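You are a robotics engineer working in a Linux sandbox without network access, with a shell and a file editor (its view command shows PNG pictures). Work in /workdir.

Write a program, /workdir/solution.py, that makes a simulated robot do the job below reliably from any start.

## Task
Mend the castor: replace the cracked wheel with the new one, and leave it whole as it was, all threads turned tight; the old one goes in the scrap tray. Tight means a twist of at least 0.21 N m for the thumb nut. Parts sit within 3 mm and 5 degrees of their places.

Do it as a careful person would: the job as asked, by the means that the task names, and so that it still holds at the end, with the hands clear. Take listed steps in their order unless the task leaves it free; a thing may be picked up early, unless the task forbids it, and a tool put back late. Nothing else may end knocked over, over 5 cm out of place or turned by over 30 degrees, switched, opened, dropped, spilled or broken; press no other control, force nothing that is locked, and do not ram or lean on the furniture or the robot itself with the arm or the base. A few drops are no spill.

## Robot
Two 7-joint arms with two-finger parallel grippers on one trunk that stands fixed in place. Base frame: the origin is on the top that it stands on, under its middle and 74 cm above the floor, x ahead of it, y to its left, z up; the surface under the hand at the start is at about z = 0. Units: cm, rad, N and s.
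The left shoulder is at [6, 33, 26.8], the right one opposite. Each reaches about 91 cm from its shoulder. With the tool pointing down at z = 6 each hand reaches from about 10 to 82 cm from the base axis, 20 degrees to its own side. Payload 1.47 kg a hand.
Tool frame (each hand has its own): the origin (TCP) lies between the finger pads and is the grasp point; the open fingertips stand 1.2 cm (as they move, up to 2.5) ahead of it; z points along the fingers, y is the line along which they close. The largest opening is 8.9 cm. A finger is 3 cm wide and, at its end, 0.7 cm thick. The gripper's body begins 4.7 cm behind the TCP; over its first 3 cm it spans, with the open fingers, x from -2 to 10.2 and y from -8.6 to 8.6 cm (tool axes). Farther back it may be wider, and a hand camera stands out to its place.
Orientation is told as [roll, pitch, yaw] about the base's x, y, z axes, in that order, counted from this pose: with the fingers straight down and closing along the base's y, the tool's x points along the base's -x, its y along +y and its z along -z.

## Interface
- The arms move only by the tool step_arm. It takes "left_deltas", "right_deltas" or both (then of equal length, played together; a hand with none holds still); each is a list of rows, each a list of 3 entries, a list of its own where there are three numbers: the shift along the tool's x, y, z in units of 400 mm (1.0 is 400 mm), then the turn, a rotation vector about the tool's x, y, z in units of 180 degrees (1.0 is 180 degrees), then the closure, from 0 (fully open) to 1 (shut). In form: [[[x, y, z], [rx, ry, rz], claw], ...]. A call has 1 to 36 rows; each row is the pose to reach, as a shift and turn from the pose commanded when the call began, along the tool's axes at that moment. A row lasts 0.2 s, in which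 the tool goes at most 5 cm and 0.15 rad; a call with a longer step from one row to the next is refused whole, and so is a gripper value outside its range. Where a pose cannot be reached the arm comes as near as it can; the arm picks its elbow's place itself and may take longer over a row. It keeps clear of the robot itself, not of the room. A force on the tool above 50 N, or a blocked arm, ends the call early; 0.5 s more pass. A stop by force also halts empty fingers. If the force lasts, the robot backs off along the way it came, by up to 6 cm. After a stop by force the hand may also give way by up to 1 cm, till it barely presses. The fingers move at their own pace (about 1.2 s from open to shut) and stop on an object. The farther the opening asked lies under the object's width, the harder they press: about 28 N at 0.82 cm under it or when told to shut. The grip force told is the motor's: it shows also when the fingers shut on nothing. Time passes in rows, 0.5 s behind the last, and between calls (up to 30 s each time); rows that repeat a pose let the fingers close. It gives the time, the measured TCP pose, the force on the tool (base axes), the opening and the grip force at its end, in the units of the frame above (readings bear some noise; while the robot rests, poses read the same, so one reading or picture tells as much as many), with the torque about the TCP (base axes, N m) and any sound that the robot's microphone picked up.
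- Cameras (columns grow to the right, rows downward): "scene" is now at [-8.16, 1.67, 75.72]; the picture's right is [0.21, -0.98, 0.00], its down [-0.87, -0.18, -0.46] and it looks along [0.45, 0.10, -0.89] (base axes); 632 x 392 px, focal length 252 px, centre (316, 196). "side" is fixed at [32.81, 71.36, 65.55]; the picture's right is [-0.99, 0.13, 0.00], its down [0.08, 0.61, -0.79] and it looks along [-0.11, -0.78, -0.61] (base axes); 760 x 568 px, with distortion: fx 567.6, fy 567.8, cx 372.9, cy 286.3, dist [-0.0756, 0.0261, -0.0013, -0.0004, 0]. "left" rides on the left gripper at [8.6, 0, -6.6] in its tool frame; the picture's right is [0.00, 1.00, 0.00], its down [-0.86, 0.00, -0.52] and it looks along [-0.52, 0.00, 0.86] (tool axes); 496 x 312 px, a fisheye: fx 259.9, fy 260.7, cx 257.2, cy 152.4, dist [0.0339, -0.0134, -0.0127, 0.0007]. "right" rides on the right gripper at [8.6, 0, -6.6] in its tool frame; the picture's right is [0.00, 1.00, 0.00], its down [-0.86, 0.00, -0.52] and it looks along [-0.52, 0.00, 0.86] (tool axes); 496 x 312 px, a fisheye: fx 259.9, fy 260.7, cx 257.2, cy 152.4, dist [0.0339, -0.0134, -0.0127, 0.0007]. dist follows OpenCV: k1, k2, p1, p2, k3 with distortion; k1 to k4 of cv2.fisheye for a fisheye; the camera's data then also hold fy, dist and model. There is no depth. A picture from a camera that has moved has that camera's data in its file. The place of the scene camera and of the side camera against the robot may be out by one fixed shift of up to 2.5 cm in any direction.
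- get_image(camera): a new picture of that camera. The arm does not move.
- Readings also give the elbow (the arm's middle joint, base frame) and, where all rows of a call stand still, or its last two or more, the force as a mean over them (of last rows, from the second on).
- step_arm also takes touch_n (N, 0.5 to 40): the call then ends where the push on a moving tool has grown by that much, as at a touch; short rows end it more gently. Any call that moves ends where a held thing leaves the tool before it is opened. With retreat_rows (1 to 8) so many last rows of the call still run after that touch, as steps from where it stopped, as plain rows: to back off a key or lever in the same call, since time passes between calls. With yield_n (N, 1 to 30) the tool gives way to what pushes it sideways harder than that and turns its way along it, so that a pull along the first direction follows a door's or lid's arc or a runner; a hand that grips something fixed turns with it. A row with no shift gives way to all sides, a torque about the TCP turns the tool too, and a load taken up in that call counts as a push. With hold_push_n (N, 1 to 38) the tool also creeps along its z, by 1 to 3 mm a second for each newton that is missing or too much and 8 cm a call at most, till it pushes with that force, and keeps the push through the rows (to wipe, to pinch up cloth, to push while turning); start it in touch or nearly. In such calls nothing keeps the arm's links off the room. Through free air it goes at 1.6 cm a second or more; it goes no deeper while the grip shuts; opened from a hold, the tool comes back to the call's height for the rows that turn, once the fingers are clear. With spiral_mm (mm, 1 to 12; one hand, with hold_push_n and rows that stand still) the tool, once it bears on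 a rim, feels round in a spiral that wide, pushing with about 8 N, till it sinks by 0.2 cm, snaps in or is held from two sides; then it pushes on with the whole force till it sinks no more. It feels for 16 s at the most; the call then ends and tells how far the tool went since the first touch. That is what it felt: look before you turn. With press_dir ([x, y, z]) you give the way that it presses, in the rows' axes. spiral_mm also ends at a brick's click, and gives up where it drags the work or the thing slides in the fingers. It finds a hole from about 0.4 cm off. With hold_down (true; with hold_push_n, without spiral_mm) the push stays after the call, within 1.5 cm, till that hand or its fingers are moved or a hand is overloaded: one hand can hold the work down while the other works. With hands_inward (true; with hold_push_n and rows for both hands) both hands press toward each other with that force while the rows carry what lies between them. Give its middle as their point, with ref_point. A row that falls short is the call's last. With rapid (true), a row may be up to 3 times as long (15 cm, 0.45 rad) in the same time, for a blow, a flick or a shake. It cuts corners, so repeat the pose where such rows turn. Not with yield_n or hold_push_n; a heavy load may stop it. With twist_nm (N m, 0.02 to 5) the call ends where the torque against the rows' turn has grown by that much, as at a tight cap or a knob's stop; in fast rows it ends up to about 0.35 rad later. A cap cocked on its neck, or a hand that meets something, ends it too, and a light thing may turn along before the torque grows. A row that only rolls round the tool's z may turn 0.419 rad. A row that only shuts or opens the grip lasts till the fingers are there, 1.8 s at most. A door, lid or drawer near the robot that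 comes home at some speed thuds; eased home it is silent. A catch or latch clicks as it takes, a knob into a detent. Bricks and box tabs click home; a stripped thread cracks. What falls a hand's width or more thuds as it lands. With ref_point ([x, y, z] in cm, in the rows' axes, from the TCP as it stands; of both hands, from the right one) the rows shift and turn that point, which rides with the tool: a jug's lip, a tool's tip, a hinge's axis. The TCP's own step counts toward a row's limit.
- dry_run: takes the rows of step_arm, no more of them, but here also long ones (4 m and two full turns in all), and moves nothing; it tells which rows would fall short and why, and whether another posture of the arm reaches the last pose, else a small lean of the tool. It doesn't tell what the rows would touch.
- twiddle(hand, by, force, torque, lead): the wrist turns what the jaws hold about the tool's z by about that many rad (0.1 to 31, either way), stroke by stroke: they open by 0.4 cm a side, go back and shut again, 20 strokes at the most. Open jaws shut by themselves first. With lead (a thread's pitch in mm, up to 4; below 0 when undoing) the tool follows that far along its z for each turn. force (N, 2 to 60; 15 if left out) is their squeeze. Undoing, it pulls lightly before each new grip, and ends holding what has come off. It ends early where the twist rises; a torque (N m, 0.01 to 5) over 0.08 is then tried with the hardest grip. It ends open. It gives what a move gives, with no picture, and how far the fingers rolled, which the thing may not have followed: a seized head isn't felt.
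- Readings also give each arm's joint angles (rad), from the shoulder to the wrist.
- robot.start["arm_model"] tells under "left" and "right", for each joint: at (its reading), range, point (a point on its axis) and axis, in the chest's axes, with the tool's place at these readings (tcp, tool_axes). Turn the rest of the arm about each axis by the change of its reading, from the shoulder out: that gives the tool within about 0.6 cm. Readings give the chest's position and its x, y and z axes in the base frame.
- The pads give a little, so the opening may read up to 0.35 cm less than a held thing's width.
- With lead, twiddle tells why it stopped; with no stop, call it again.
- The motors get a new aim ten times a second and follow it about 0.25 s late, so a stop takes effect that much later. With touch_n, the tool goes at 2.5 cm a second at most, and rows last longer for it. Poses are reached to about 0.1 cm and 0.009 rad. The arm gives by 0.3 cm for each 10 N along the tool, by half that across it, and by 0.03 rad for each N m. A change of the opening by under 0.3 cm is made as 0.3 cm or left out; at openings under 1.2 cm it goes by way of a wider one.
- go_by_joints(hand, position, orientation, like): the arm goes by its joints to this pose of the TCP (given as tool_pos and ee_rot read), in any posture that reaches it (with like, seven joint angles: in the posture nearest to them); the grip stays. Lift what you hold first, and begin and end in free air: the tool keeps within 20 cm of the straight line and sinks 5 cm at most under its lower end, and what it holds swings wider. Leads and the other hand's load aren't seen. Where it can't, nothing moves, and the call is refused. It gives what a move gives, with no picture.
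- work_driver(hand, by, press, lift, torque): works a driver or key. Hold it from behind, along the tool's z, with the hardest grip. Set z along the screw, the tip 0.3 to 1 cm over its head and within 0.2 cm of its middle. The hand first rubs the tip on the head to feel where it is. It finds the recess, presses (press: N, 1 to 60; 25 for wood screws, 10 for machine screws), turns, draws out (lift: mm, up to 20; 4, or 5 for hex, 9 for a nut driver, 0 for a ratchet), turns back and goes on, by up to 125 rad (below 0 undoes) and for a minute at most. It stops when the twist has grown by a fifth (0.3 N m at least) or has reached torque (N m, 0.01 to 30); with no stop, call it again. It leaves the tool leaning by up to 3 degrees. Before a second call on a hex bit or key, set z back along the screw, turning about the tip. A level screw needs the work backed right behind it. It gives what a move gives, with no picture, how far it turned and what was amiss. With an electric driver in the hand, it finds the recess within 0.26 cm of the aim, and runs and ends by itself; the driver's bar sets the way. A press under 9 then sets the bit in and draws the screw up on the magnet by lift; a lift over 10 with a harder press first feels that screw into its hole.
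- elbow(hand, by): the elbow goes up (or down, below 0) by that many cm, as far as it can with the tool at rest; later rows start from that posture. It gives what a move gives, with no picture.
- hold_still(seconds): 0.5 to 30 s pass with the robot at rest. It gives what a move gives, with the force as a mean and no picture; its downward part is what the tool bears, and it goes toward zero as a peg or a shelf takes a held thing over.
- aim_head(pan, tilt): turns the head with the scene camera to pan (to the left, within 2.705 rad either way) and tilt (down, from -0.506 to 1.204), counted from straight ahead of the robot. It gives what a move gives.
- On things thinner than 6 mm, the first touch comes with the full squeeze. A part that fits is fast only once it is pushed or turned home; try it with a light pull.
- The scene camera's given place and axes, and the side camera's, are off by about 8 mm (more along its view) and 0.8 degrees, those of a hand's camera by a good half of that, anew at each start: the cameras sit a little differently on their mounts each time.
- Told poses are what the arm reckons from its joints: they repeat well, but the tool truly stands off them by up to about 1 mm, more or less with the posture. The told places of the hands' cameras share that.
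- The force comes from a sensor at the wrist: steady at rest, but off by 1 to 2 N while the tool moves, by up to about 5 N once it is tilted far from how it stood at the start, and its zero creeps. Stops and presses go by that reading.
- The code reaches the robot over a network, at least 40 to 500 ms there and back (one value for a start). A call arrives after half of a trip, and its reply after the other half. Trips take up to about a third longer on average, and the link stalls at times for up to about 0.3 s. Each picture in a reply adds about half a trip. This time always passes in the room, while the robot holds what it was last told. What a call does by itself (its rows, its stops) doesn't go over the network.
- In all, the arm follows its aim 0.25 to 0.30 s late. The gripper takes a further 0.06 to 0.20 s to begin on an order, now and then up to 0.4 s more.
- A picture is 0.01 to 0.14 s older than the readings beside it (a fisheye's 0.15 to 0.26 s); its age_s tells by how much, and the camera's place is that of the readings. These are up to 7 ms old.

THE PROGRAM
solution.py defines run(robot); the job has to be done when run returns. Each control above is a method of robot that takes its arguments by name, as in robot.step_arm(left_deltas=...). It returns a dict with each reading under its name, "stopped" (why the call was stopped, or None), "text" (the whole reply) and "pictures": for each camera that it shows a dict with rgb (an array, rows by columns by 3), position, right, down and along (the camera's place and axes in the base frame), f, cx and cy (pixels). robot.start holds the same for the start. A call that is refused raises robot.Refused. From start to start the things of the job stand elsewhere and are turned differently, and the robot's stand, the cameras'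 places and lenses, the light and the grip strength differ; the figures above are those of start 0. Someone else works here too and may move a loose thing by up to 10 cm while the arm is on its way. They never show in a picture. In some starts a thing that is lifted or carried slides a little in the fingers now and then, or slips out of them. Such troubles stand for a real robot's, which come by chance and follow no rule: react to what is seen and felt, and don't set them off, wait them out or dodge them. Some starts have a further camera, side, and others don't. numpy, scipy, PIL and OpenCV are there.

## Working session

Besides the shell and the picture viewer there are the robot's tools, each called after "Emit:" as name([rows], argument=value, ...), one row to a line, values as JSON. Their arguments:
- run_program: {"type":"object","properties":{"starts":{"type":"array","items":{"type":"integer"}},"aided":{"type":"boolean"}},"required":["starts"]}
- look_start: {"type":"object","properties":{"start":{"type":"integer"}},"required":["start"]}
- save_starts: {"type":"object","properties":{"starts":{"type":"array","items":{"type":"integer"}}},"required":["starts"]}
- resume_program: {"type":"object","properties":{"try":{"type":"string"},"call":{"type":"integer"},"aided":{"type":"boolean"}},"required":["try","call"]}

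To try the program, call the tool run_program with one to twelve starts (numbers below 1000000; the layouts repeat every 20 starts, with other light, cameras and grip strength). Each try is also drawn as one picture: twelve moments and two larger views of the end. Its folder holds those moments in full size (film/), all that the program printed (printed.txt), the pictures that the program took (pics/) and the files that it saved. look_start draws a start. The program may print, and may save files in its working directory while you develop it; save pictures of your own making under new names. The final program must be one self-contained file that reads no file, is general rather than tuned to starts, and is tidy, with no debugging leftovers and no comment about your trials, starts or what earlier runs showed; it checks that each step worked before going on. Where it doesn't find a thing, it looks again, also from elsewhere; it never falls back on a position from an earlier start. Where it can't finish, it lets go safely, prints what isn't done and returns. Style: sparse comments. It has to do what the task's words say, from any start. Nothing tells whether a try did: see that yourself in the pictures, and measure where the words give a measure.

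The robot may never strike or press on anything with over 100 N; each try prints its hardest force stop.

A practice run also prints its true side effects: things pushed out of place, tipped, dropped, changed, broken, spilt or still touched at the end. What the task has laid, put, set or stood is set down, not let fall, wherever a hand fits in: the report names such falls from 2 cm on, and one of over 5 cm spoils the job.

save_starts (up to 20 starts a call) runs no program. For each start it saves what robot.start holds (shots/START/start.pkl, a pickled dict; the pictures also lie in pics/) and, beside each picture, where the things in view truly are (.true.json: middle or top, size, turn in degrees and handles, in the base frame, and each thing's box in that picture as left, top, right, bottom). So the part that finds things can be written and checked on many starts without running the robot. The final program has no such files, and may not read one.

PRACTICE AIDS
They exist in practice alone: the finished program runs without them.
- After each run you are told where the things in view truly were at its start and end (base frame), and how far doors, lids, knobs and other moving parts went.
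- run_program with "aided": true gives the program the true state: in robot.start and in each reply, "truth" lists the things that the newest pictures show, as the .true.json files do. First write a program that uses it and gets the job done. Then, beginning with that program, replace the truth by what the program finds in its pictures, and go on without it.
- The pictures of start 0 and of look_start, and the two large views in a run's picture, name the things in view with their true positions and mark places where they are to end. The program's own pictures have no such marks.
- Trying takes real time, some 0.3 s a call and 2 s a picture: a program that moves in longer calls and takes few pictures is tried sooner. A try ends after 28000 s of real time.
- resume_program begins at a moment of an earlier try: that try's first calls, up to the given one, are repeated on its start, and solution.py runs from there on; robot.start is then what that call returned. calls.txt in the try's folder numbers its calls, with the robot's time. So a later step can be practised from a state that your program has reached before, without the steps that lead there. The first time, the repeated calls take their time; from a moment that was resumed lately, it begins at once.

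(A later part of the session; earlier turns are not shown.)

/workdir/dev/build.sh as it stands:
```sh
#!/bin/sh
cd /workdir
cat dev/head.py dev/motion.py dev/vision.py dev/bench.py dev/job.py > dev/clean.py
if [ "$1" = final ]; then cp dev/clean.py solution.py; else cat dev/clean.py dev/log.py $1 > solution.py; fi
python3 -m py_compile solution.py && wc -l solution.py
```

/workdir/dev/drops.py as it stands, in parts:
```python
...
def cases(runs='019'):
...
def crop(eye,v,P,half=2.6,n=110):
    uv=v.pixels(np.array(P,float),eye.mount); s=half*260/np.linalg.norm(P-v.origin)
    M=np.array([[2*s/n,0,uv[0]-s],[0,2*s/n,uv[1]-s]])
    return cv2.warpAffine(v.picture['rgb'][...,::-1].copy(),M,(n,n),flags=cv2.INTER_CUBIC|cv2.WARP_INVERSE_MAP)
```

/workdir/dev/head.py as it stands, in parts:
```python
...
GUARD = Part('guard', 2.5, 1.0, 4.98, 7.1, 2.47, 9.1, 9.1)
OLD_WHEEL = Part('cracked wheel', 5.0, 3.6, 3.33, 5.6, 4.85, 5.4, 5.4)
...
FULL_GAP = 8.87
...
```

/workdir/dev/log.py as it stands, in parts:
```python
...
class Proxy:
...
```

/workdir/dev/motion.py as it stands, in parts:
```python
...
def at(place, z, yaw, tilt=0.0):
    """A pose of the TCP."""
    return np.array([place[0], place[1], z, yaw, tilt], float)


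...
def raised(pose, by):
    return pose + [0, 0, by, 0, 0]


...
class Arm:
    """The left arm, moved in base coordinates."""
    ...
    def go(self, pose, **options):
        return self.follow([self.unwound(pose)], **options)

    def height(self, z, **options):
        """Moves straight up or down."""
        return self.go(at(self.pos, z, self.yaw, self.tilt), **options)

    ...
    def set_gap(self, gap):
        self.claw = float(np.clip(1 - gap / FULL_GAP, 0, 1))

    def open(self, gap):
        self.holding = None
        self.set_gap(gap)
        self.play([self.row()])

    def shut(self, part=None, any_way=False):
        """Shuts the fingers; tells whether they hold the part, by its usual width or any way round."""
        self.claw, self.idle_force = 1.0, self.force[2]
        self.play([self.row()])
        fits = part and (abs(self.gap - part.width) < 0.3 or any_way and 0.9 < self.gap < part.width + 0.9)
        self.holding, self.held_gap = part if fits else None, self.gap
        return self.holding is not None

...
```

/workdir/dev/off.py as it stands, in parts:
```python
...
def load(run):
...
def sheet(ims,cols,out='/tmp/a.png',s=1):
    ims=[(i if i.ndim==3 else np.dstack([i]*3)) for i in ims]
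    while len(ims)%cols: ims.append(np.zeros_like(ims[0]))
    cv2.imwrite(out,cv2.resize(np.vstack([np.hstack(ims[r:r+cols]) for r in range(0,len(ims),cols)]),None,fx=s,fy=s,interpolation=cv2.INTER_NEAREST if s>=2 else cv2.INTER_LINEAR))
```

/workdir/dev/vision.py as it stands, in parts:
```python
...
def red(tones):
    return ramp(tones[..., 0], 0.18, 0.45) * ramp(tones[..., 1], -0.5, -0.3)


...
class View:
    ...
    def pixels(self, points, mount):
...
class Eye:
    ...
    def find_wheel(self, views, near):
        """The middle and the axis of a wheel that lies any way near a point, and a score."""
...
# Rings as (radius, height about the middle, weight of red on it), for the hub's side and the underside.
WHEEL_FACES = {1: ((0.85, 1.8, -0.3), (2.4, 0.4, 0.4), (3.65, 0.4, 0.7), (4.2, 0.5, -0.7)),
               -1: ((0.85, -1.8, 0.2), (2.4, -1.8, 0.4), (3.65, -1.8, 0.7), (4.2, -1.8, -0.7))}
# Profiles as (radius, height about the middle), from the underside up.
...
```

```bash
cd /workdir/dev; cat job.py
```

```text
SURVEY = (((42, 28), 40, 1.0), ((30, 8), 40, 0.0), ((28, -18), 40, 0.0), ((36, -4), 40, 2.6))
SECOND_SURVEY = (((45, -18), 34, 2.0), ((24, -20), 34, 1.2), ((26, 2), 34, 1.0), ((50, 12), 34, 0.0), ((40, 42), 34, 2.4))
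MIDDLE = np.array([38.0, 0.0])
WRISTS = np.arange(-13, 14) * np.pi / 16
FLAT_TILT, BACK_TILT, SLIGHT_TILT = 0.78, -0.6, -0.36
LOOKS = {CAP: cap_look, NUT: nut_look, GUARD: guard_look, WHEEL: wheel_look, OLD_WHEEL: wheel_look}


class Job:
    def __init__(self, robot):
        self.robot, self.arm = robot, Arm(robot)
        self.eye = self.bench = self.axle = self.yaw = None
        self.strokes, self.astray = 0, {}

    # Moving

    def way_to(self, goal):
        """A clear way on which the hand spins only while upright, so that the wrist does not turn over."""
        arm = self.arm
        corners = [arm.pose, arm.unwound(goal)]
        spin = corners[1][3] - corners[0][3] - wrap(bearing(goal) - bearing(arm.pos))
        if abs(spin) > 0.3 and max(abs(arm.tilt), abs(goal[4])) > 0.1 and not arm.holding:
            place, yaw = (arm.pos, arm.yaw) if abs(arm.tilt) <= abs(goal[4]) else (goal, corners[1][3] - spin)
            corners[1:1] = at(place, place[2], yaw), at(place, place[2], yaw + spin)
        return self.bench.route(corners, arm.span, arm.holding)

    def travel(self, goal, rest=2):
        arm = self.arm
        ways = self.bench.carrying_routes(arm.pose, arm.unwound(goal), arm.holding)[:5] if arm.holding else []
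        way = next((way for way in ways if arm.reaches(way)), None)
        arm.follow(self.way_to(goal) if way is None else way, rest=rest)
        if arm.askew and not arm.holding:
            arm.follow(self.way_to(HOME))
            arm.straighten()
            arm.follow(self.way_to(goal), rest=rest)

    def reaches(self, poses):
        return self.arm.reaches([*self.way_to(raised(poses[0], 3)), *map(self.arm.unwound, poses)])

    def choose(self, plans):
        """The cheapest of some (cost, poses) that the arm gets through."""
        for _ in range(min(len(plans), 16)):
            plans.sort(key=lambda plan: plan[0])
            poses = plans.pop(0)[1]
            if self.reaches(poses):
                return poses
            plans = [(cost + 1.5 * (len(other) == len(poses) and np.abs((other[-1] - poses[-1])[3:] * [1, 4]).sum() < 0.7), other)
                     for cost, other in plans]
        raise Trouble('a place is out of reach')

    # Looking

    def survey(self, stations):
        arm, views = self.arm, []
        arm.height(max(arm.pos[2], 36))
        for station in stations:
            arm.go(at(*station, 0.3), rest=2)
            views.append(arm.view())
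        return views

    def calibrate(self, axle):
        views = []
        self.arm.go(at(axle, 36, easy_yaw(axle) + 0.8))
        for wrist, z in ((0.8, 26), (2.36, 17.5), (0.79, 17.5), (-0.79, 17.5), (-2.36, 17.5), (-0.6, 23)):
            self.arm.go(at(axle, z, easy_yaw(axle) + wrist), rest=2)
            views.append(self.arm.view())
        self.axle, misfit = self.eye.calibrate(views, axle)
        if misfit > 0.8 or np.linalg.norm(self.axle - axle) > 2.5:
            raise Trouble('the axle is not clearly seen')

    def look_round(self):
        self.arm.last = park_right(self.robot)
        self.arm.height(max(self.arm.pos[2], HOME[2]))
        self.arm.go(HOME)
        self.arm.straighten()
        views = []
        for stations in (SURVEY, SECOND_SURVEY):
            views += self.survey(stations)
            eye = self.eye = self.eye or Eye(views)
            if self.axle is None:
                axle, score = eye.find(views, castor_look, MIDDLE, 45, 0.4)
                if score < 0.25:
                    continue
                self.calibrate(axle)
            wheel, wheel_score = eye.find(views, wheel_look, MIDDLE, 55, 0.4,
                                          allowed=lambda cells: np.linalg.norm(cells - self.axle, axis=-1) > 10)
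            tray, turn, tray_score = eye.find_tray(views, MIDDLE, 55)
            if wheel_score > 0.6 and tray_score > 0.4:
                self.bench = Bench(eye, views, self.axle, wheel, tray, turn)
                self.yaw = self.axle_yaw()
                return
        raise Trouble('the castor, the new wheel or the tray is not to be seen')

    def axle_yaw(self):
        """The yaw for work on the axle that keeps the hand farthest from tall things."""
        def cost(wrist):
            pose = at(self.axle, 16.5, easy_yaw(self.axle) + wrist)
            return abs(wrist + 0.6) - min(self.bench.hand_room([pose], GUARD.width), 9)
        return easy_yaw(self.axle) + min(WRISTS, key=cost)

    def views_round(self, place, z):
        """Views of a place from four sides, or from as near it as the arm gets."""
        self.arm.set_gap(FULL_GAP)
        inward, views = (MIDDLE - place) / max(np.linalg.norm(MIDDLE - place), 1), []
        wrists = np.array([-2.36, -0.79, 0.79, 2.36]) * (1 if self.arm.wrist < 0 else -1)
        for over in place + np.outer((0, 6, 12, 20), inward):
            for wrist in wrists:
                pose = at(over, z, easy_yaw(over) + wrist)
                way = self.way_to(pose)
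                if within_reach(way[-1]) and self.arm.reaches(way):
                    self.travel(pose)
                    views.append(self.arm.view())
            if len(views) > 2:
                break
        return views

    def sweep(self, views, part, centre, half, step, floors, tried=()):
        """The likeliest place of a part, the height of its underside there, and a score."""
        hits = [(*self.eye.find(views, LOOKS[part], centre, half, step, floor,
                                lambda cells: self.bench.likely(part, cells, floor, tried)), floor) for floor in floors]
        place, score, floor = max(hits, key=lambda hit: hit[1])
        return place, floor, score

    def locate(self, part, last, tried):
        """Looks for a part round where it last was and then everywhere, and checks each find from near by."""
        for stations in (None, SURVEY, SECOND_SURVEY):
            views = self.survey(stations) if stations else self.views_round(last, 22)
            for _ in range(3):
                place, floor, score = self.sweep(views, part, *((MIDDLE, 58, 0.3) if stations else (last, 32, 0.25)),
                                                 (0.0, 2.2, 7.5, 10.1, part.lands), tried)
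                if score < 0.4:
                    break
                seen, floor, score = self.sweep(self.views_round(place, floor + 11), part, place, 2.5, 0.12,
                                                floor + np.arange(-8, 9) * 0.3, tried)
                if score > 0.58:
                    return seen, floor
                tried.append(place)
        raise Trouble(f'the {part.name} is not to be found')

    # Taking up and setting down

    def grips(self, part, place, floor=0.0, tilts=(0, 0.25, 0.5, 0.72, 0.95, -0.3), centre=False):
        """The best pose to take a part with; to centre it, after one across that, if there is room."""
        plans = []
        for tilt in tilts:
            poses = [grip_pose(part, place, floor, easy_yaw(place) + wrist, tilt) for wrist in WRISTS]
            rooms = [min(self.bench.hand_room([pose, backed(pose, 2), backed(pose, 4)], part.opening, part), 2.0)
                     if within_reach(pose) else -9 for pose in poses]
            for k, pose in enumerate(poses):
                cost = 0.1 * abs(WRISTS[k] + 0.6) + (2 + abs(tilt)) * (tilt != 0)
                if rooms[k] > -2.5:
                    plans.append((cost - rooms[k] - 2 * min(rooms[k] - 0.3, 0), [pose]))
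                for first in (k - 8, k + 8) if centre and tilt == 0 else ():
                    if 0 <= first < len(poses) and (room := min(rooms[min(k, first):max(k, first) + 1])) > 0.5:
                        plans.append((cost + 0.05 * abs(WRISTS[first]) - room - 1.6, [poses[first], pose]))
        return self.choose(plans)

    def grasp(self, part, pose):
        """Lowers the open fingers round a part and shuts them; tells whether it is between them."""
        arm = self.arm
        if arm.go(pose, step=0.5, touch=7):
            return False
        arm.settle(pose, within=0.06)
        return arm.shut(part)

    def pick(self, part):
        """Takes a part that stands on the table."""
        arm = self.arm
        for _ in range(3):
            place = self.bench.places[part]
            poses = self.grips(part, place, centre=part is not OLD_WHEEL)
            arm.set_gap(part.opening)
            self.travel(raised(poses[0], 5.5))
            seen, _, score = self.sweep([arm.view()], part, place, 3, 0.08, [0.0])
            if score < 0.6:
                break
            self.bench.places[part] = seen
            if np.linalg.norm(seen - place) > 1.2:
                continue
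            for pose in poses + np.r_[seen - place, 0, 0, 0]:
                if arm.holding:
                    arm.open(part.opening)
                    arm.go(raised(pose, 0.4))
                if not self.grasp(part, pose):
                    break
            if arm.holding:
                del self.bench.places[part]
                return
            arm.open(part.opening)
        raise Astray(f'the {part.name} is not as it was left')

    def set_down(self, part, place, floor=0.0):
        """Stands the held part on a place, with as little turning of the hand as the room allows."""
        arm = self.arm
        tilt = arm.tilt * (abs(arm.tilt) > 0.1)
        poses = [grip_pose(part, place, floor, easy_yaw(place) + wrist, tilt) for wrist in WRISTS]
        pose, = self.choose([(abs(arm.unwound(pose)[3] - arm.yaw) - 2 * min(self.bench.hand_room([pose], part.opening, part), 2.5),
                              [pose]) for pose in poses if within_reach(pose)])
        self.travel(raised(pose, 1.5), rest=0)
        if not arm.go(raised(pose, -0.9), step=0.15, touch=2.5):
            raise Trouble(f'the {part.name} met no table')
        arm.open(part.opening)
        self.bench.places[part] = np.array(place)
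        arm.height(arm.pos[2] + 4, step=1.5)

    # Getting back a part that has fallen or been moved

    def grab(self, part, place, floor):
        """Takes a part however it lies; tells whether it came."""
        arm = self.arm
        pose, = self.grips(part, place, floor)
        arm.set_gap(part.opening)
        self.travel(backed(pose, 4))
        if not arm.go(backed(pose, 4), step=1.0, touch=7) and arm.go(pose, step=0.3, touch=4):
            arm.nudge(UP * 0.2)
        stuck = not arm.shut(part, any_way=True) or arm.go(backed(arm.pose, 2.5), step=0.4, touch=10)
        if not stuck and np.linalg.norm(place - self.axle) < part.radius:
            stuck = arm.height(max(arm.pos[2], STUD_TOP + part.grip + 0.8), step=0.4, touch=12)
        if stuck:
            arm.open(part.opening)
            arm.go(backed(pose, 4), step=1.5)
        return not stuck

    def tilting_place(self, part, near, tilt):
        """A place with room to tilt the hand this far, in the plane of the arm."""
        plans = []
        for place, crowding in self.bench.roomy_spots(part, near, 150):
            poses = [grip_pose(part, place, 0.0, easy_yaw(place), angle) for angle in (0.0, tilt)]
            room = min(self.bench.hand_room(poses, part.opening, part), 5)
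            if room > 1.5 and all(map(within_reach, poses)):
                cramp = max(42 + 6 * tilt - np.linalg.norm(place - SHOULDER), 0)
                plans.append((0.06 * np.linalg.norm(place - near) + crowding + 0.3 * cramp - 0.5 * room, poses))
        return self.choose(plans)[0][:2]

    def inspect(self, part, place):
        """Where a small part lies on the table and which way its top points, or None."""
        views = self.views_round(place, 4.0)
        place, _, score = self.sweep(views, part, place, 5, 0.1, (-0.3, 0.0, 0.3))
        place, axis, fit = self.eye.find_pose(views, part, place)
        return (place, axis) if score > 0.4 and fit > 2.2 else None

    def turn_part(self, part, place, axis):
        """Takes the part at one tilt of the hand and sets it down at another, or first lines it up for that."""
        arm, inverted = self.arm, axis[2] < -0.9
        wrist = 0.0 if inverted else wrap(np.arctan2(-axis[1], -axis[0]) - easy_yaw(place))
        yaw = easy_yaw(place) + np.clip(wrist, -WRIST_LIMIT, WRIST_LIMIT)
        first, second = (FLAT_TILT, BACK_TILT) if inverted else (SLIGHT_TILT, FLAT_TILT)
        take = grip_pose(part, place, -0.1, yaw, first)
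        if abs(wrist) < 0.45 and self.bench.hand_room([take], part.opening, part) > 0.5 and self.reaches([take]):
            spot = self.tilting_place(part, place, second)
        else:
            spot, take, second = self.tilting_place(part, place, first), grip_pose(part, place, -0.1, yaw), 0.0
        arm.set_gap(part.opening)
        self.travel(at(place, 6, yaw), rest=0)
        arm.go(raised(take, 3), rest=1)
        if arm.go(take, step=0.2, touch=3):
            arm.nudge(UP * 0.2)
        if not arm.shut(part, any_way=True):
            spot = place
        else:
            arm.follow([raised(arm.pose, 2), at(place, 5, arm.yaw)], step=1.5)
            self.travel(at(spot, 5, easy_yaw(spot)), rest=0)
            arm.go(at(spot - second * heading(easy_yaw(spot)), 4.6, easy_yaw(spot), second))
            arm.height(1.2, step=0.15, touch=2.5)
        arm.open(part.opening)
        arm.follow([raised(arm.pose, 4), at(arm.pos, 7, arm.yaw)], step=1.5)
        return spot

    def stand_up(self, part, spot):
        """Turns a small part on the open table until its top is up."""
        for _ in range(12):
            found = self.inspect(part, spot)
            if found is None:
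                raise Astray(f'the {part.name} has rolled away')
            self.bench.places[part], axis = found
            if axis[2] > 0.9:
                return
            spot = self.bench.places[part] = self.turn_part(part, *found)
        raise Trouble(f'the {part.name} does not stand up')

    def retrieve(self, part):
        """Leaves a lost part upright at a known place on the table, or upright in the fingers."""
        tried = []
        for attempt in range(6):
            place, floor = self.locate(part, self.astray[part], tried)
            on_axle = np.linalg.norm(place - self.axle) < 0.6 and abs(floor - part.lands) < 0.7
            surface = float(self.bench.surface(place[None], part.radius, part)[0])
            if on_axle:
                place, floor = self.axle, part.lands
            elif surface == 0 and floor < 0.7:
                found = self.inspect(part, place) if part in SHAPES else (place, UP)
                if found and found[1][2] > 0.9:
                    self.bench.places[part] = found[0]
                    return
                place, floor = found[0] if found else place, 0.0
            elif floor < surface + 0.7 < PLATE_HEIGHT + 1:
                floor = float(self.bench.surface(place[None], 1.0, part)[0])
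            spot = self.tilting_place(part, place, SLIGHT_TILT) if part in SHAPES else self.bench.free_spot(part, self.yaw)
            if not self.grab(part, place, max(floor, 0.0)):
                tried += [place] * (attempt % 2)
            elif on_axle or part is OLD_WHEEL:
                return
            else:
                self.set_down(part, spot)
                return self.stand_up(part, spot) if part in SHAPES else None
        raise Trouble(f'the {part.name} could not be taken')

    # Taking apart

    def on_axle(self, z, yaw=None):
        return at(self.axle, z, self.yaw if yaw is None else yaw)

    def grip_on_axle(self, part, yaw=None):
        self.arm.set_gap(part.opening)
        self.travel(self.on_axle(17.5, yaw))
        if not self.grasp(part, self.on_axle(part.seat + part.grip, yaw)):
            raise Trouble(f'the {part.name} is not on the axle')

    def feel_axle(self):
        """Shut on the fixed cap, the fingers draw the hand onto the axle along their line."""
        arm, z = self.arm, CAP.seat + CAP.grip
        self.grip_on_axle(CAP, self.yaw - np.copysign(np.pi / 2, wrap(self.yaw - easy_yaw(self.axle))))
        for again in (True, False):
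            arm.nudge()
            line = arm.rot[:2, 1]
            self.axle = self.axle + line * ((arm.pos[:2] - self.axle) @ line)
            if again:
                arm.open(CAP.opening)
                arm.go(self.on_axle(z))
                self.grasp(CAP, self.on_axle(z))

    def pull_cap(self):
        arm = self.arm
        for _ in range(22):
            arm.nudge(UP * 0.1)
            if arm.heard('pop'):
                arm.nudge()
                return
        raise Trouble('the cap does not come off')

    def held_fast(self):
        """A light pull on the part in the fingers; if it is loose, it stays lifted a little."""
        arm, z = self.arm, self.arm.pos[2]
        for count in range(1, 9):
            arm.nudge(UP * 0.12)
            if arm.force[2] < arm.idle_force - 3:
                arm.nudge(UP * -0.12 * count)
                return True
            if arm.pos[2] > z + 0.35:
                break
        return False

    def regrip_nut(self, wrist, z):
        arm = self.arm
        arm.open(NUT.opening)
        arm.play(arm.roll_rows(arm.wrist - wrist))
        arm.settle(self.on_axle(z, arm.yaw))
        if not arm.shut(NUT):
            raise Trouble('the nut is not between the fingers')

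    def unscrew(self):
        arm, z = self.arm, NUT.seat + NUT.grip
        self.grip_on_axle(NUT, easy_yaw(self.axle) - 2.7)
        for stroke in range(1, 13):
            self.strokes = max(self.strokes, stroke)
            angle = WRIST_LIMIT - arm.wrist
            rise = angle / (2 * np.pi) * PITCH
            arm.play(arm.roll_rows(-angle, -rise))
            if arm.stopped:
                raise Trouble('the nut does not turn')
            if not self.held_fast() and self.lift_off(NUT):
                return
            z = min(z + rise, NUT.lands + NUT.grip)
            self.regrip_nut(-WRIST_LIMIT, z)
        raise Trouble('the nut does not come off')

    def lift_off(self, part):
        """Lifts the held part clear of the stud; tells whether it came."""
        return not self.arm.go(self.on_axle(STUD_TOP + part.grip + 0.8, self.arm.yaw), step=0.4, touch=12)

    def take_off(self, part):
        if part is NUT:
            self.unscrew()
        else:
            if part is CAP:
                self.feel_axle()
                self.pull_cap()
            else:
                self.grip_on_axle(part)
            if not self.lift_off(part):
                raise Trouble(f'the {part.name} does not come off')
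        self.bench.fitted.discard(part)

    def take(self, part):
        """Gets a part into the fingers from wherever it is."""
        if part in self.astray:
            self.retrieve(part)
            del self.astray[part]
        if part in self.bench.places:
            self.pick(part)
        elif not self.arm.holding:
            self.take_off(part)

    def carry(self, part, deliver):
        """Takes a part and delivers it, until that has worked."""
        for _ in range(9):
            try:
                self.take(part)
                if deliver():
                    return
            except Astray:
                self.bench.places.pop(part, None)
                self.bench.fitted.discard(part)
                self.astray[part] = self.arm.pos[:2]
                self.arm.open(part.opening)
        raise Trouble(f'the {part.name} could not be brought to its place')

    def park(self, part):
        def deliver():
            self.set_down(part, place)
            return True
        place = self.bench.free_spot(part, self.yaw)
        self.carry(part, deliver)

    def find_tray(self, empty=True):
        bench, arm = self.bench, self.arm
        self.travel(at(bench.tray, 28, easy_yaw(bench.tray) - 0.6, 0.3))
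        views = [arm.view()]
        tray, turn, score = self.eye.find_tray(views, bench.tray, 13, empty)
        for stations in (SURVEY, SECOND_SURVEY):
            if score < 0.35:
                views = self.survey(stations)
                tray, turn, score = self.eye.find_tray(views, bench.tray, 25, empty)
        if score < 0.35:
            raise Trouble('the tray is not to be found')
        bench.tray, bench.tray_turn = tray, turn
        return views

    def scrap(self):
        def deliver():
            self.set_down(OLD_WHEEL, self.bench.tray, TRAY_FLOOR)
            views = self.find_tray(empty=False)
            if self.eye.find(views, wheel_look, self.bench.tray, 3, 0.2, TRAY_FLOOR)[1] < 0.6:
                raise Astray('the cracked wheel is not in the tray')
            return True
        self.find_tray()
        self.carry(OLD_WHEEL, deliver)

    # Putting together

    def slide_on(self, part):
        """Lowers the held part over the stud; tells whether it went all the way."""
        arm, over, goal = self.arm, self.on_axle(STUD_TOP + part.grip + 1.2), part.lands + part.grip
        self.travel(over, rest=0)
        arm.go(over)
        arm.settle(over)
        for _ in range(4):
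            arm.go(at(arm.pos, goal - 0.7, self.yaw), step=0.15, touch=3)
            if arm.pos[2] < goal + 0.45:
                return True
            arm.play([arm.row()] * 4, hold_push_n=8, spiral_mm=5)
            if arm.pos[2] < goal + 0.45:
                return True
        return False

    def put_on(self, part):
        def deliver():
            if abs(self.arm.tilt) < 0.1 and self.slide_on(part):
                return True
            self.set_down(part, self.bench.free_spot(part, self.yaw))
            return False
        self.carry(part, deliver)
        self.bench.fitted.add(part)
        self.arm.open(part.opening)

    def fit(self, part):
        self.put_on(part)
        self.arm.height(17.5, step=1.5)

    def screw_on(self):
        arm, z, threaded = self.arm, NUT.lands + NUT.grip, False
        self.put_on(NUT)
        for stroke in range(14):
            self.regrip_nut(WRIST_LIMIT, z)
            step = 0.25 if stroke < self.strokes - 1 else 0.05
            while arm.wrist > 0.1 - WRIST_LIMIT:
                angle, wrist = min(arm.wrist + WRIST_LIMIT, 35 * step), arm.wrist
                arm.play(arm.roll_rows(angle, angle / (2 * np.pi) * PITCH, step), twist_nm=0.14)
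                z -= (wrist - arm.wrist) / (2 * np.pi) * PITCH
                if arm.stopped and self.tighten():
                    arm.open(NUT.opening)
                    arm.height(17.5, step=1.5)
                    return
            z = max(z, NUT.seat + NUT.grip - 0.1)
            threaded = threaded or self.held_fast()
            if stroke == 3 and not threaded:
                raise Trouble('the nut does not take the thread')
        raise Trouble('the nut does not get tight')

    def tighten(self):
        """Turns on in small steps; tells whether the twist has reached its mark."""
        arm = self.arm
        for _ in range(30):
            if arm.wrist < -WRIST_LIMIT - 0.1:
                break
            arm.nudge(turn=0.025)
            if arm.twist > TIGHT:
                return True
        return False

    def press_cap(self):
        arm = self.arm
        self.fit(CAP)
        arm.shut()
        arm.settle(self.on_axle(17))
        if not arm.go(self.on_axle(15.6), step=0.1, touch=2.5):
            raise Trouble('the cap is not on the stud')
        for _ in range(26):
            arm.nudge(np.r_[np.clip(self.axle - arm.pos[:2], -0.1, 0.1), -0.1])
            if arm.heard('snap') or arm.force[2] > 44:
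                break
        snapped = arm.heard('snap')
        arm.height(20, step=1)
        if not snapped:
            raise Trouble('the cap does not snap on')

    def clear_away(self):
        arm = self.arm
        arm.open(min(arm.gap + 2.5, FULL_GAP))
        arm.height(max(arm.pos[2], 34))


def run(robot):
    job = Job(robot)
    steps = [('find the castor', job.look_round),
             ('pull off the cap', lambda: job.park(CAP)),
             ('undo the nut', lambda: job.park(NUT)),
             ('take off the guard', lambda: job.park(GUARD)),
             ('put the cracked wheel in the tray', job.scrap),
             ('fit the new wheel', lambda: job.fit(WHEEL)),
             ('fit the guard', lambda: job.fit(GUARD)),
             ('tighten the nut', job.screw_on),
             ('press on the cap', job.press_cap)]
    try:
        while steps:
            steps[0][1]()
            steps.pop(0)
        print('The castor is mended.')
    except (Trouble, robot.Refused) as trouble:
        print(f'Stopped: {trouble}. Not done: {"; ".join(name for name, _ in steps)}.')
    job.clear_away()
```

```bash
cd /workdir/dev; cat /tmp/w2.py; echo ------; cat log.py; echo -----; cat off.py; echo -----; cat drops.py; echo; echo -----; cat ev.sh; cat ex14.py; ls /workdir; ls /workdir/* -d | head -50
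```

```text
exec(open('/workdir/dev/drops.py').read())
rng=np.random.default_rng(1)
for run, part, eye, b, far, near, t, slip in cases('019'):
    if part is OLD_WHEEL and t:
        P=np.array(t['centre'])
        for k in range(3):
            t0=time.time(); c,a,s=eye.find_wheel(near,P+rng.normal(0,1.5,3))
            print(run[9:],t['tilt'],(c-P).round(2),f'{np.degrees(np.arccos(a[2])):.0f} {np.degrees(np.arctan2(a[1],a[0])):.0f} {s:.2f} {time.time()-t0:.1f}s',end=' | ')
        c,a,s=eye.find_wheel(far,P+1); print('far',(c-P).round(1),f'{np.degrees(np.arccos(a[2])):.0f} {s:.2f}', 'decoy %.2f'%eye.find_wheel(far,np.r_[b.axle,4])[2])
------


import pickle, traceback
np.set_printoptions(precision=2, suppress=True, linewidth=200)
SHOTS, DEPTH, CALLS = [], [0], [0]
def NOTE(*a):
    with open('log.txt', 'a') as f: f.write(' '.join(str(x) for x in a) + '\n')
class Proxy:
    def __init__(self, robot): self._r = robot; self.start = robot.start; self.Refused = robot.Refused; self.T = {}; self.last = robot.start
    def __getattr__(self, name):
        fn = getattr(self._r, name)
        def call(**kw):
            CALLS[0] += 1
            try: r = fn(**kw)
            except self.Refused as e: NOTE(f'  [{CALLS[0]}] REFUSED', name, e); raise
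            tr = r.get('truth') or []
            ch = ''
            for t in tr:
                if 'centre' in t:
                    key = (t['centre'], t.get('tilt'))
                    if self.T.get(t['name']) != key: ch += f" T:{t['name']}{t['centre']}t{t.get('tilt')}y{t.get('yaw')}"
                    self.T[t['name']] = key
            if name == 'get_image':
                l = self.last
                SHOTS.append(dict(call=CALLS[0], pic={k: v for k, v in r['pictures']['left'].items() if k != 'rgb'}, truth=tr, pos=l['left_tool_pos'], rot=l['left_ee_rot'], gap=l['left_finger_gap']))
                pickle.dump(SHOTS, open('shots.pkl', 'wb')); NOTE(f'  [{CALLS[0]}] pic {len(SHOTS) - 1}', ch)
            elif name == 'dry_run': NOTE(f'  [{CALLS[0]}] dry', r['text'][:140].replace('\n', ' '))
            else:
                self.last = r
                extra = [l[:150] for l in r['text'].split('\n') if not l.startswith(('left_', 'right_', 'clock', 'chest', 'head pan', 'right joints allow', 'left joints allow', 'taken', 'truth'))]
                rows = kw.get('left_deltas') or []; opts = {k: v for k, v in kw.items() if not k.endswith('deltas')}
                NOTE(f"  [{CALLS[0]}] t={r['clock']:.0f} n={len(rows)} p={r['left_tool_pos']} r={r['left_ee_rot']} F={r['left_contact_force']} Mz={r['left_moment'][2]} gap={r['left_finger_gap']} j7={r['left_joint angles'][6]} j3={r['left_joint angles'][2]} j5={r['left_joint angles'][4]} ez={r['left_elbow'][2]} {opts or ''} {' | '.join(extra)}{ch}")
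            return r
        return call
def brief(v):
    if isinstance(v, Part): return v.name
    if isinstance(v, View): return 'view'
    if isinstance(v, (list, tuple)): return '(' + ','.join(brief(x) for x in v) + ')'
    if isinstance(v, float): return f'{v:.2f}'
    return getattr(v, '__name__', None) or str(v)
def trace(cls, names):
    for n in names:
        def wrap_(fn, n=n):
            def g(self, *a, **k):
                if cls is Job: NOTE('#' * (DEPTH[0] + 1), n, *[brief(x) for x in a])
                DEPTH[0] += 1
                try: v = fn(self, *a, **k)
                except Exception as e:
                    NOTE('!' * DEPTH[0], n, repr(e)); raise
                finally: DEPTH[0] -= 1
                if v is not None and n != 'survey': NOTE('=' * (DEPTH[0] + 1), n, *([brief(x) for x in a[1:2]] if cls is Eye else []), '->', brief(v))
                return v
            return g
        setattr(cls, n, wrap_(getattr(cls, n)))
trace(Job, [n for n, f in vars(Job).items() if callable(f) and n not in ('__init__', 'travel', 'way_to', 'on_axle', 'reaches', 'choose')])
trace(Eye, ['find_tray', 'calibrate'])
trace(Bench, ['free_spot'])
_run = run
def run(robot):
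    try: _run(Proxy(robot))
    except Exception: NOTE(traceback.format_exc()); raise
-----
import pickle,glob,sys,time,json
for _f in ('head','motion','vision','bench'): exec(open(f'/workdir/dev/{_f}.py').read())
np.set_printoptions(precision=2,suppress=True,linewidth=200)
def load(run):
    S=pickle.load(open(f'/workdir/runs/{run}/shots.pkl','rb'))
    fs=[f for f in sorted(glob.glob(f'/workdir/runs/{run}/pics/*_left.png'),key=lambda f:int(f.split('/')[-1].split('_')[0])) if not f.endswith('/000_left.png')]
    fs=fs[len(fs)-len(S):]; V=[]
    for s,f in zip(S,fs):
        s['pic']['rgb']=cv2.imread(f)[...,::-1].copy(); s['file']=f
        V.append(View(s['pic'],np.array(s['pos']),Rotation.from_euler('xyz',s['rot']).as_matrix()@DOWN,s['gap']))
        s['T']={t['name']:t for t in s['truth']}
    return S,V
def sheet(ims,cols,out='/tmp/a.png',s=1):
    ims=[(i if i.ndim==3 else np.dstack([i]*3)) for i in ims]
    while len(ims)%cols: ims.append(np.zeros_like(ims[0]))
    cv2.imwrite(out,cv2.resize(np.vstack([np.hstack(ims[r:r+cols]) for r in range(0,len(ims),cols)]),None,fx=s,fy=s,interpolation=cv2.INTER_NEAREST if s>=2 else cv2.INTER_LINEAR))
-----
exec(open('/workdir/dev/off.py').read()); exec(open('/workdir/dev/job.py').read())
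import os
def cases(runs='019'):
    for d in sorted(glob.glob(f'/workdir/runs/{runs}_start*')):
        if not os.path.exists(d+'/drops.pkl'): continue
        run=os.path.basename(d); S,V=load(run); T={}
        for s in S[:6][::-1]: T.update(s['T'])
        eye=Eye(V[:4]); ax,mf=eye.calibrate(V[4:10],np.array(T['cracked wheel']['centre'][:2]))
        tr,turn,_=eye.find_tray(V[:4],(38,0),55); b=Bench(eye,V[:4],ax,np.array(T['new wheel']['centre'][:2]),tr,turn)
        for c in pickle.load(open(d+'/drops.pkl','rb')):
            part=[p for p in LOOKS if p.name==c['part']][0]; i,j,k=c['shots']
            b.fitted={p for p in LOOKS if p.name in c['fitted']}
            yield run,part,eye,b,V[i:j],V[j:k],c['truth'],c['slip']
def crop(eye,v,P,half=2.6,n=110):
    uv=v.pixels(np.array(P,float),eye.mount); s=half*260/np.linalg.norm(P-v.origin)
    M=np.array([[2*s/n,0,uv[0]-s],[0,2*s/n,uv[1]-s]])
    return cv2.warpAffine(v.picture['rgb'][...,::-1].copy(),M,(n,n),flags=cv2.INTER_CUBIC|cv2.WARP_INVERSE_MAP)

-----
#!/bin/sh
for d in /workdir/runs/$1_start*; do echo "== $(basename $d): $(tail -1 $d/printed.txt | cut -c1-50) spirals $(grep -c spiral_mm $d/log.txt) resets $(grep -c go_by_joints $d/calls.txt)"; grep "left the tool\|^!\|REFUSED\|out of reach, appr\|thud\|crack\b\|Error\|leant" $d/log.txt | grep -v "^!!.*left the fingers" | sed -e 's/ r=\[[^]]*\]//' -e 's/; the commanded pose[^T]*/ /' -e 's/ Mz=[^ ]*//' -e 's/ j7=.* ez=[^ ]*//' -e 's/ F=\[[^]]*\]//' -e 's/stopped in row [0-9]* (left hand)//' | uniq | cut -c1-${2:-200}; done


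TRUE = {CAP: 'axle cap', NUT: 'thumb nut', GUARD: 'thread guard', OLD_WHEEL: 'cracked wheel', WHEEL: 'new wheel'}
def run(robot):
    robot = Proxy(robot); job = Job(robot); arm = job.arm; job.look_round(); out = []
    rng = np.random.default_rng(int(1000 * job.axle.sum()) % 9973)
    for part in (CAP, NUT, GUARD, OLD_WHEEL):
        try:
            place = job.bench.free_spot(part, job.yaw) if part.radius < 4 else job.bench.tray
            try:
                job.take_off(part)
                way = job.way_to(at(place, part.grip + 2, arm.yaw)); high = int((way[:, 2] - part.grip > 6).sum())
                k = int(rng.integers(1, high + 1)); arm.follow(way[:k])
                arm.holding = None; arm.set_gap(part.opening); arm.follow(way[k:k + 2] * [1, 1, 0, 1, 1] + [0, 0, arm.pos[2], 0, 0], step=0.7)
            except Slipped: pass
            job.bench.fitted.discard(part); slip = arm.pos; arm.set_gap(FULL_GAP); arm.height(22)
            a = len(SHOTS); job.views_round(slip[:2], 22, 0.3); b = len(SHOTS)
            t = [t for s in SHOTS[a:] for t in s['truth'] if t['name'] == TRUE[part]]
            if t: job.views_round(np.array(t[-1]['centre'][:2]), t[-1]['centre'][2] + 10, 0)
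            rel = np.array(t[-1]['centre']) - np.r_[job.axle, 0] if t else None
            print(part.name, 'from', (slip - np.r_[job.axle, part.grip]).round(0), '->', t and rel.round(1), t and t[-1]['tilt'])
            out.append(dict(part=part.name, slip=slip, shots=(a, b, len(SHOTS)), truth=t and t[-1], fitted=[p.name for p in job.bench.fitted]))
            pickle.dump(out, open('drops.pkl', 'wb'))
            if t and np.linalg.norm(rel[:2]) < 5 and rel[2] > 5: break
        except Trouble as e: print(part.name, e); break
__pycache__
dev
pics
runs
shots
solution.py
start0
/workdir/__pycache__
/workdir/dev
/workdir/pics
/workdir/runs
/workdir/shots
/workdir/solution.py
/workdir/start0
```

```bash
cd /workdir/dev; cat > /tmp/w3.py <<'E'
exec(open('/workdir/dev/drops.py').read())
ims=[]; K=[]
for run, part, eye, b, far, near, t, slip in cases('019'):
    if part is OLD_WHEEL and t:
        P=np.array(t['centre']); print(run,t['tilt'],P,(P[:2]-b.axle).round(1),len(near),len(far))
        K.append((run,eye,b,far,near,t))
        if 30<t['tilt']<100:
            for v in near[:4]: ims.append(crop(eye,v,P,7,220))
            for v in near[:4]:
                uv=v.pixels(P,eye.mount); s=7*260/np.linalg.norm(P-v.origin); n=220
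                M=np.array([[2*s/n,0,uv[0]-s],[0,2*s/n,uv[1]-s]])
                L=(red(v.tones-eye.table)*(0.5+0.5*v.clear)*255).astype(np.uint8)
                ims.append(cv2.warpAffine(L,M,(n,n),flags=cv2.INTER_LINEAR|cv2.WARP_INVERSE_MAP))
sheet(ims,4)
pickle.dump(K,open('/tmp/wheels.pkl','wb'))
E
python3 /tmp/w3.py
```

```text
019_start1 156 [28.4 17.4  2.3] [-4.5 22.3] 4 4
019_start12 180 [11.5  7.6 -2. ] [-11.4  12.4] 4 3
019_start18 63 [25.2  1.   6. ] [-2.6 10.9] 4 4
019_start2 0 [28.3 17.3  5.8] [ 0.4 22.2] 4 4
019_start3 0 [32.9 -4.9  7.2] [-0.1  0. ] 4 4
019_start5 58 [24.9  6.4  5.9] [-2.9 11.2] 4 4
019_start8 0 [32.9 -4.9  7.2] [-0.  0.] 4 4
```

View /tmp/a.png

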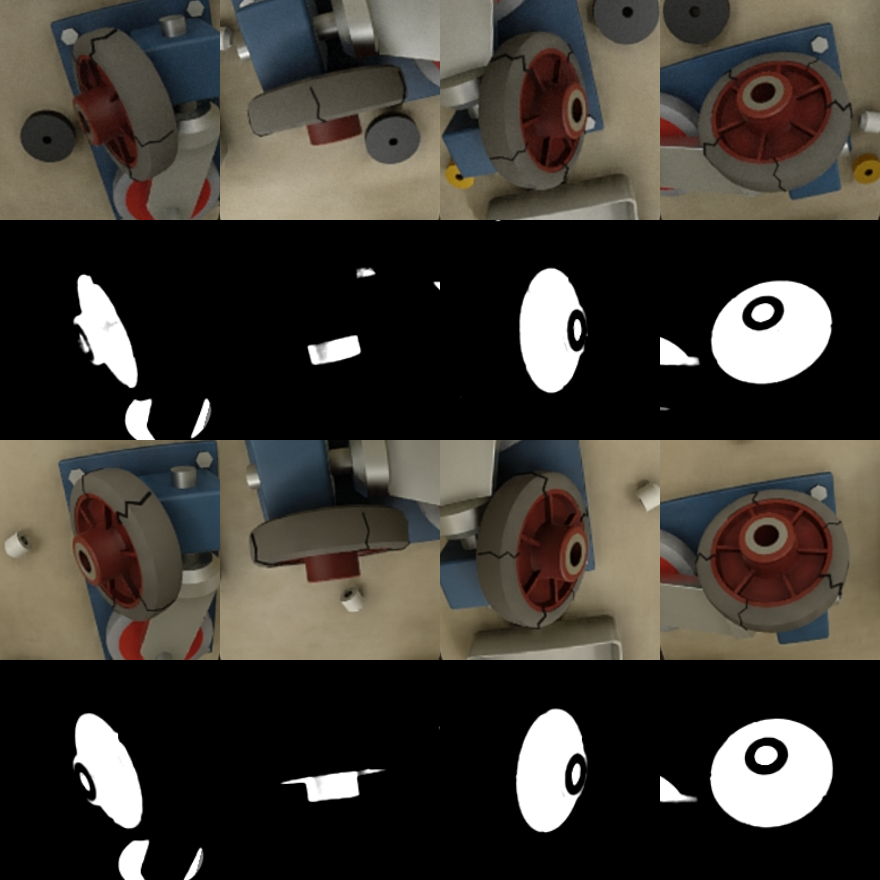

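```bash
cd /workdir/dev; python3 - <<'E'
s=open('vision.py').read()
s=s.replace("""WHEEL_FACES = {1: ((0.85, 1.8, -0.3), (2.4, 0.4, 0.4), (3.65, 0.4, 0.7), (4.2, 0.5, -0.7)),
               -1: ((0.85, -1.8, 0.2), (2.4, -1.8, 0.4), (3.65, -1.8, 0.7), (4.2, -1.8, -0.7))}""",
"""WHEEL_FACES = {1: ((0.9, 1.8, -0.5), (2.4, 0.4, 0.4), (3.65, 0.4, 0.7), (4.2, 0.5, -0.7)),
               -1: ((2.4, -1.8, 0.4), (3.65, -1.8, 0.7), (4.2, -1.8, -0.7))}""")
open('vision.py','w').write(s)
E
cat > /tmp/w4.py <<'E'
exec(open('/workdir/dev/drops.py').read())
rng=np.random.default_rng(1)
for run,eye,b,far,near,t in pickle.load(open('/tmp/wheels.pkl','rb')):
    for v in far+near: v.layers={}
    P=np.array(t['centre'])
    for k in range(3):
        c,a,s=eye.find_wheel(near,P+rng.normal(0,1.5,3))
        print(run[9:],t['tilt'],(c-P).round(1),f'{np.degrees(np.arccos(a[2])):.0f} {np.degrees(np.arctan2(a[1],a[0])):.0f} {s:.2f}',end=' | ')
    c,a,s=eye.find_wheel(far,P+1); print('far',(c-P).round(1),f'{np.degrees(np.arccos(a[2])):.0f} {s:.2f}', 'decoy %.2f'%eye.find_wheel(far,np.r_[b.axle,4])[2])
E
python3 /tmp/w4.py
```

```text
1 156 [ 0.1 -0.1  0.1] 157 81 0.94 | 1 156 [ 0.1 -0.1  0.1] 157 81 0.94 | 1 156 [ 0.1 -0.1  0.1] 157 80 0.94 | far [ 0.1 -0.1  0.2] 156 0.94 decoy 0.48
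12 180 [10.5 -4.2  2.9] 67 146 0.08 | 12 180 [-8.3  7.3  2.9] 67 -30 0.08 | 12 180 [  9.3 -11.7   3.2] 72 169 0.27 | far [-7.5 -0.1  1. ] 82 0.12 decoy 0.59
18 63 [-0.1  0.   0.1] 62 -179 0.61 | 18 63 [-0.1  0.   0.1] 62 -180 0.62 | 18 63 [-0.1  0.   0.1] 62 -180 0.62 | far [-0.1 -0.   0.1] 62 0.55 decoy 0.67
2 0 [ 0.1 -0.1 -0. ] 1 76 1.12 | 2 0 [ 0.1 -0.1 -0. ] 1 86 1.12 | 2 0 [ 0.1 -0.1 -0. ] 1 102 1.12 | far [ 0.1 -0.1 -0.1] 2 1.14 decoy 0.37
3 0 [ 0.1 -0.  -0.2] 3 159 1.00 | 3 0 [ 0.1 -0.  -0.2] 4 161 1.00 | 3 0 [ 0.1 -0.  -0.2] 3 157 1.00 | far [ 0.2 -0.  -0.2] 4 1.13 decoy 1.13
5 58 [-0.  0. -0.] 57 180 0.74 | 5 58 [-0.1  0.  -0. ] 57 180 0.74 | 5 58 [-0.  0.  0.] 57 180 0.74 | far [-0.1 -0.  -0. ] 57 0.71 decoy 0.62
8 0 [ 0.1 -0.1 -0.2] 1 -168 1.04 | 8 0 [ 0.1 -0.1 -0.2] 1 -133 1.04 | 8 0 [ 0.1 -0.1 -0.2] 1 -128 1.04 | far [ 0.1  0.  -0. ] 6 1.14 decoy 1.14
```

```bash
cd /workdir/runs; tail -4 019_start1/calls.txt | cut -c1-200; tail -3 019_start1/log.txt | cut -c1-300; cat 019_start1/printed.txt; tail -1 019_start18/calls.txt | cut -c1-100; tail -1 019_start5/calls.txt | cut -c1-100; grep -n "left the tool" 027_start25/log.txt | cut -c1-300; cat /workdir/dev/ex16.py; python3 - <<'E'
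import pickle
S=pickle.load(open('/workdir/runs/019_start1/shots.pkl','rb'))
for t in S[-1]['truth']: print({k:v for k,v in t.items() if k!='box'})
E
```

```text
228 365.6 s get_image
229 365.8 s dry_run
230 369.4 s step_arm
231 369.6 s get_image
  [230] t=369 n=14 p=[28.42, 17.43, 12.29] r=[0.003, 0.005, 0.169] F=[0.2, -0.3, 0.4] Mz=0.01 gap=8.89 j7=-1.485  
  [231] pic 41 
= views_round -> (view,view,view,view)
cap from [-1. -9.  9.] -> [-5.4 -9.8  0.9] 90
nut from [-3. -9.  9.] -> [-10.6  -0.6   0.8] 0
guard from [-4. -9.  9.] -> [ -0.  -10.4   0.5] 180
cracked wheel from [ 0. 16.  8.] -> [-4.5 22.3  2.3] 156
228 376.0 s get_image
226 312.9 s get_image
212:  [134] t=269 n=13 p=[27.98, 18.81, 11.0] r=[-0.009, 0.002, 0.609] F=[-0.2, 0.1, 0.0] Mz=-0.01 gap=0.0 j7=-1.902 j3=-0.117 j5=-0.082 ez=54.3  stopped in row 11 (left hand): the held thing left the tool; the commanded pose is now the measured one T:cracked wheel[28.4, 13.3, 5.0]t50y-78.0 T:scrap 


def run(robot):
    arm = Arm(robot); arm.claw = 1 - arm.gap / FULL_GAP
    def show(tag): print(tag, arm.pose.round(2), np.round(arm.last['left_elbow']), np.round(arm.last['left_joint angles'], 2), round(arm.last['clock'], 1))
    show('now'); p = arm.pos[:2]
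    for by in (30, 30):
        arm.last = robot.elbow(hand='left', by=by); show('up')
    for w in (0.8, 2.4, -0.8, -2.4, 0):
        arm.go(at(p, 5, easy_yaw(p) + w)); show(f'w {w}')
    arm.last = robot.elbow(hand='left', by=30); show('up')
    for t in (0.78, 0):
        arm.go(at(p, 7, easy_yaw(p), t)); show(f'tilt {t}')
{'name': 'new wheel', 'centre': [42.8, -23.0, 1.8], 'size': [10.0, 10.0, 3.6], 'yaw': -162.0, 'tilt': 0, 'foot_top_z': [0.0, 3.6]}
{'name': 'thread guard', 'centre': [32.9, -15.3, 0.5], 'size': [5.0, 5.0, 1.0], 'yaw': -58.0, 'tilt': 180, 'foot_top_z': [0.0, 1.0]}
{'name': 'thumb nut', 'centre': [22.3, -5.5, 0.8], 'size': [3.0, 3.0, 1.6], 'yaw': 84.0, 'tilt': 0, 'foot_top_z': [0.0, 1.6]}
{'name': 'axle cap', 'centre': [25.6, -16.6, 0.9], 'size': [1.8, 1.8, 1.8], 'yaw': -61.0, 'tilt': 90, 'foot_top_z': [-0.3, 2.1]}
{'name': 'cracked wheel', 'centre': [28.4, 17.4, 2.3], 'size': [10.0, 10.0, 3.6], 'yaw': 150.0, 'tilt': 156, 'foot_top_z': [-2.0, 6.6]}
{'name': 'castor scrap', 'top': [32.7, 29.5, 0.4], 'size': [15.4, 14.4], 'yaw': -98.0}
{'name': 'scrap tray', 'centre': [32.7, 29.5, 2.0], 'size': [16.0, 15.0, 4.0], 'yaw': -98.0, 'tilt': 0, 'foot_top_z': [0.0, 4.0]}
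```

```bash
cd /workdir/dev; cat > ex17.py <<'E'


def run(robot):
    robot = Proxy(robot); arm = Arm(robot); arm.set_gap(FULL_GAP)
    def show(tag):
        r = robot.get_image(camera='left')
        t = [t for t in r['truth'] if t['name'] == 'cracked wheel']
        print(tag, arm.pose.round(2), arm.gap, arm.force, t and (t[0]['centre'], t[0]['tilt']))
    c = np.array([28.4, 17.4]); out = -np.array([np.cos(np.radians(81)), np.sin(np.radians(81))])
    yaw = np.arctan2(out[1], out[0]) + np.pi
    pose = at(c + 4.4 * out, 2.3, yaw)
    arm.go(raised(pose, 10)); show('over')
    print(arm.go(pose, step=0.3, touch=4)); show('down')
    arm.shut(); show('shut')
    for z in (4, 7, 12):
        arm.height(z, step=0.5, rest=2); show('up')
    arm.go(at(arm.pos[:2] + [3, 10], 14, arm.yaw), rest=2); show('moved')
E
./build.sh dev/ex17.py
```

```text
1314 solution.py
```

Emit:
resume_program(try="019_start1", call=231, aided=true)

```text
start 1: the program ran to its end; ended at 395 s after 15 calls; force stops 0; side effects: castor worn is still touched; picture: runs/028_start1/film.png
truly, at the start (base frame, cm): new wheel middle [42.8, -23.0, 1.8], turned -162.0 degrees; thread guard middle [32.9, -4.9, 9.6], turned -90.0 degrees; thumb nut middle [32.9, -4.9, 10.9], turned -90.0 degrees; axle cap middle [32.9, -4.9, 12.8], turned -90.0 degrees; cracked wheel middle [32.9, -4.9, 7.2], turned -90.0 degrees; castor scrap top [32.9, 25.1, 0.4], turned -90.0 degrees; leaflet middle [62.4, -17.5, 13.3], turned -90.0 degrees; scrap tray middle [32.9, 25.1, 2.0], turned -90.0 degrees
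truly, at the end (base frame, cm): new wheel middle [42.8, -23.0, 1.8], turned -162.0 degrees; thread guard middle [32.9, -15.3, 0.5], turned -58.0 degrees; thumb nut middle [22.3, -5.5, 0.8], turned 84.0 degrees; axle cap middle [25.6, -16.6, 0.9], turned -61.0 degrees; cracked wheel middle [31.3, 27.3, 12.9], turned 149.0 degrees; castor scrap top [32.7, 29.7, 0.4], turned -98.0 degrees; scrap tray middle [32.7, 29.7, 2.0], turned -98.0 degrees
over [27.72 13.04 12.27  1.41 -0.  ] 8.89 [ 0.2 -0.1  0.3] ([28.4, 17.4, 2.3], 156)
False
down [27.67 13.01  2.31  1.41  0.01] 8.89 [0.4 0.2 0.1] ([28.4, 17.4, 2.3], 156)
shut [27.65 13.    2.36  1.41  0.01] 8.45 [-0.1 -0.4  1.4] ([28.3, 17.4, 2.3], 156)
up [27.68 13.03  3.93  1.41  0.  ] 8.27 [ 0.6  0.  -0.5] ([28.3, 17.4, 3.3], 167)
up [27.69 13.01  7.03  1.41  0.  ] 8.19 [ 0.1 -0.3 -1.3] ([28.3, 17.3, 5.9], 174)
up [27.69 13.04 12.    1.41  0.  ] 8.19 [ 0.2 -0.3 -1.3] ([28.3, 17.3, 10.9], 175)
moved [30.7  22.99 13.98  1.41  0.01] 8.19 [ 0.3 -0.4 -1.1] ([31.3, 27.3, 12.9], 174)
```

```bash
cd /workdir/dev; cat > /tmp/g1.py <<'E'
exec(open('/workdir/dev/drops.py').read())
ims=[]
for run, part, eye, b, far, near, t, slip in cases('019'):
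    if part is GUARD and t:
        P=np.array(t['centre']); print(run,t['tilt'],P)
        ims += [np.clip(crop(eye,v,P,3.2,150).astype(float)*1.6,0,255).astype(np.uint8) for v in near[:2]]
sheet(ims,6)
E
python3 /tmp/g1.py
```

```text
019_start1 180 [ 32.9 -15.3   0.5]
019_start12 180 [ 37.3 -10.3   0.5]
019_start18 0 [18.4 -3.   0.5]
019_start2 0 [39.   7.8  0.5]
019_start3 180 [ 19.5 -10.1   0.5]
019_start5 14 [ 18.2 -18.5   1.1]
019_start8 0 [21.9  0.6  0.5]
```

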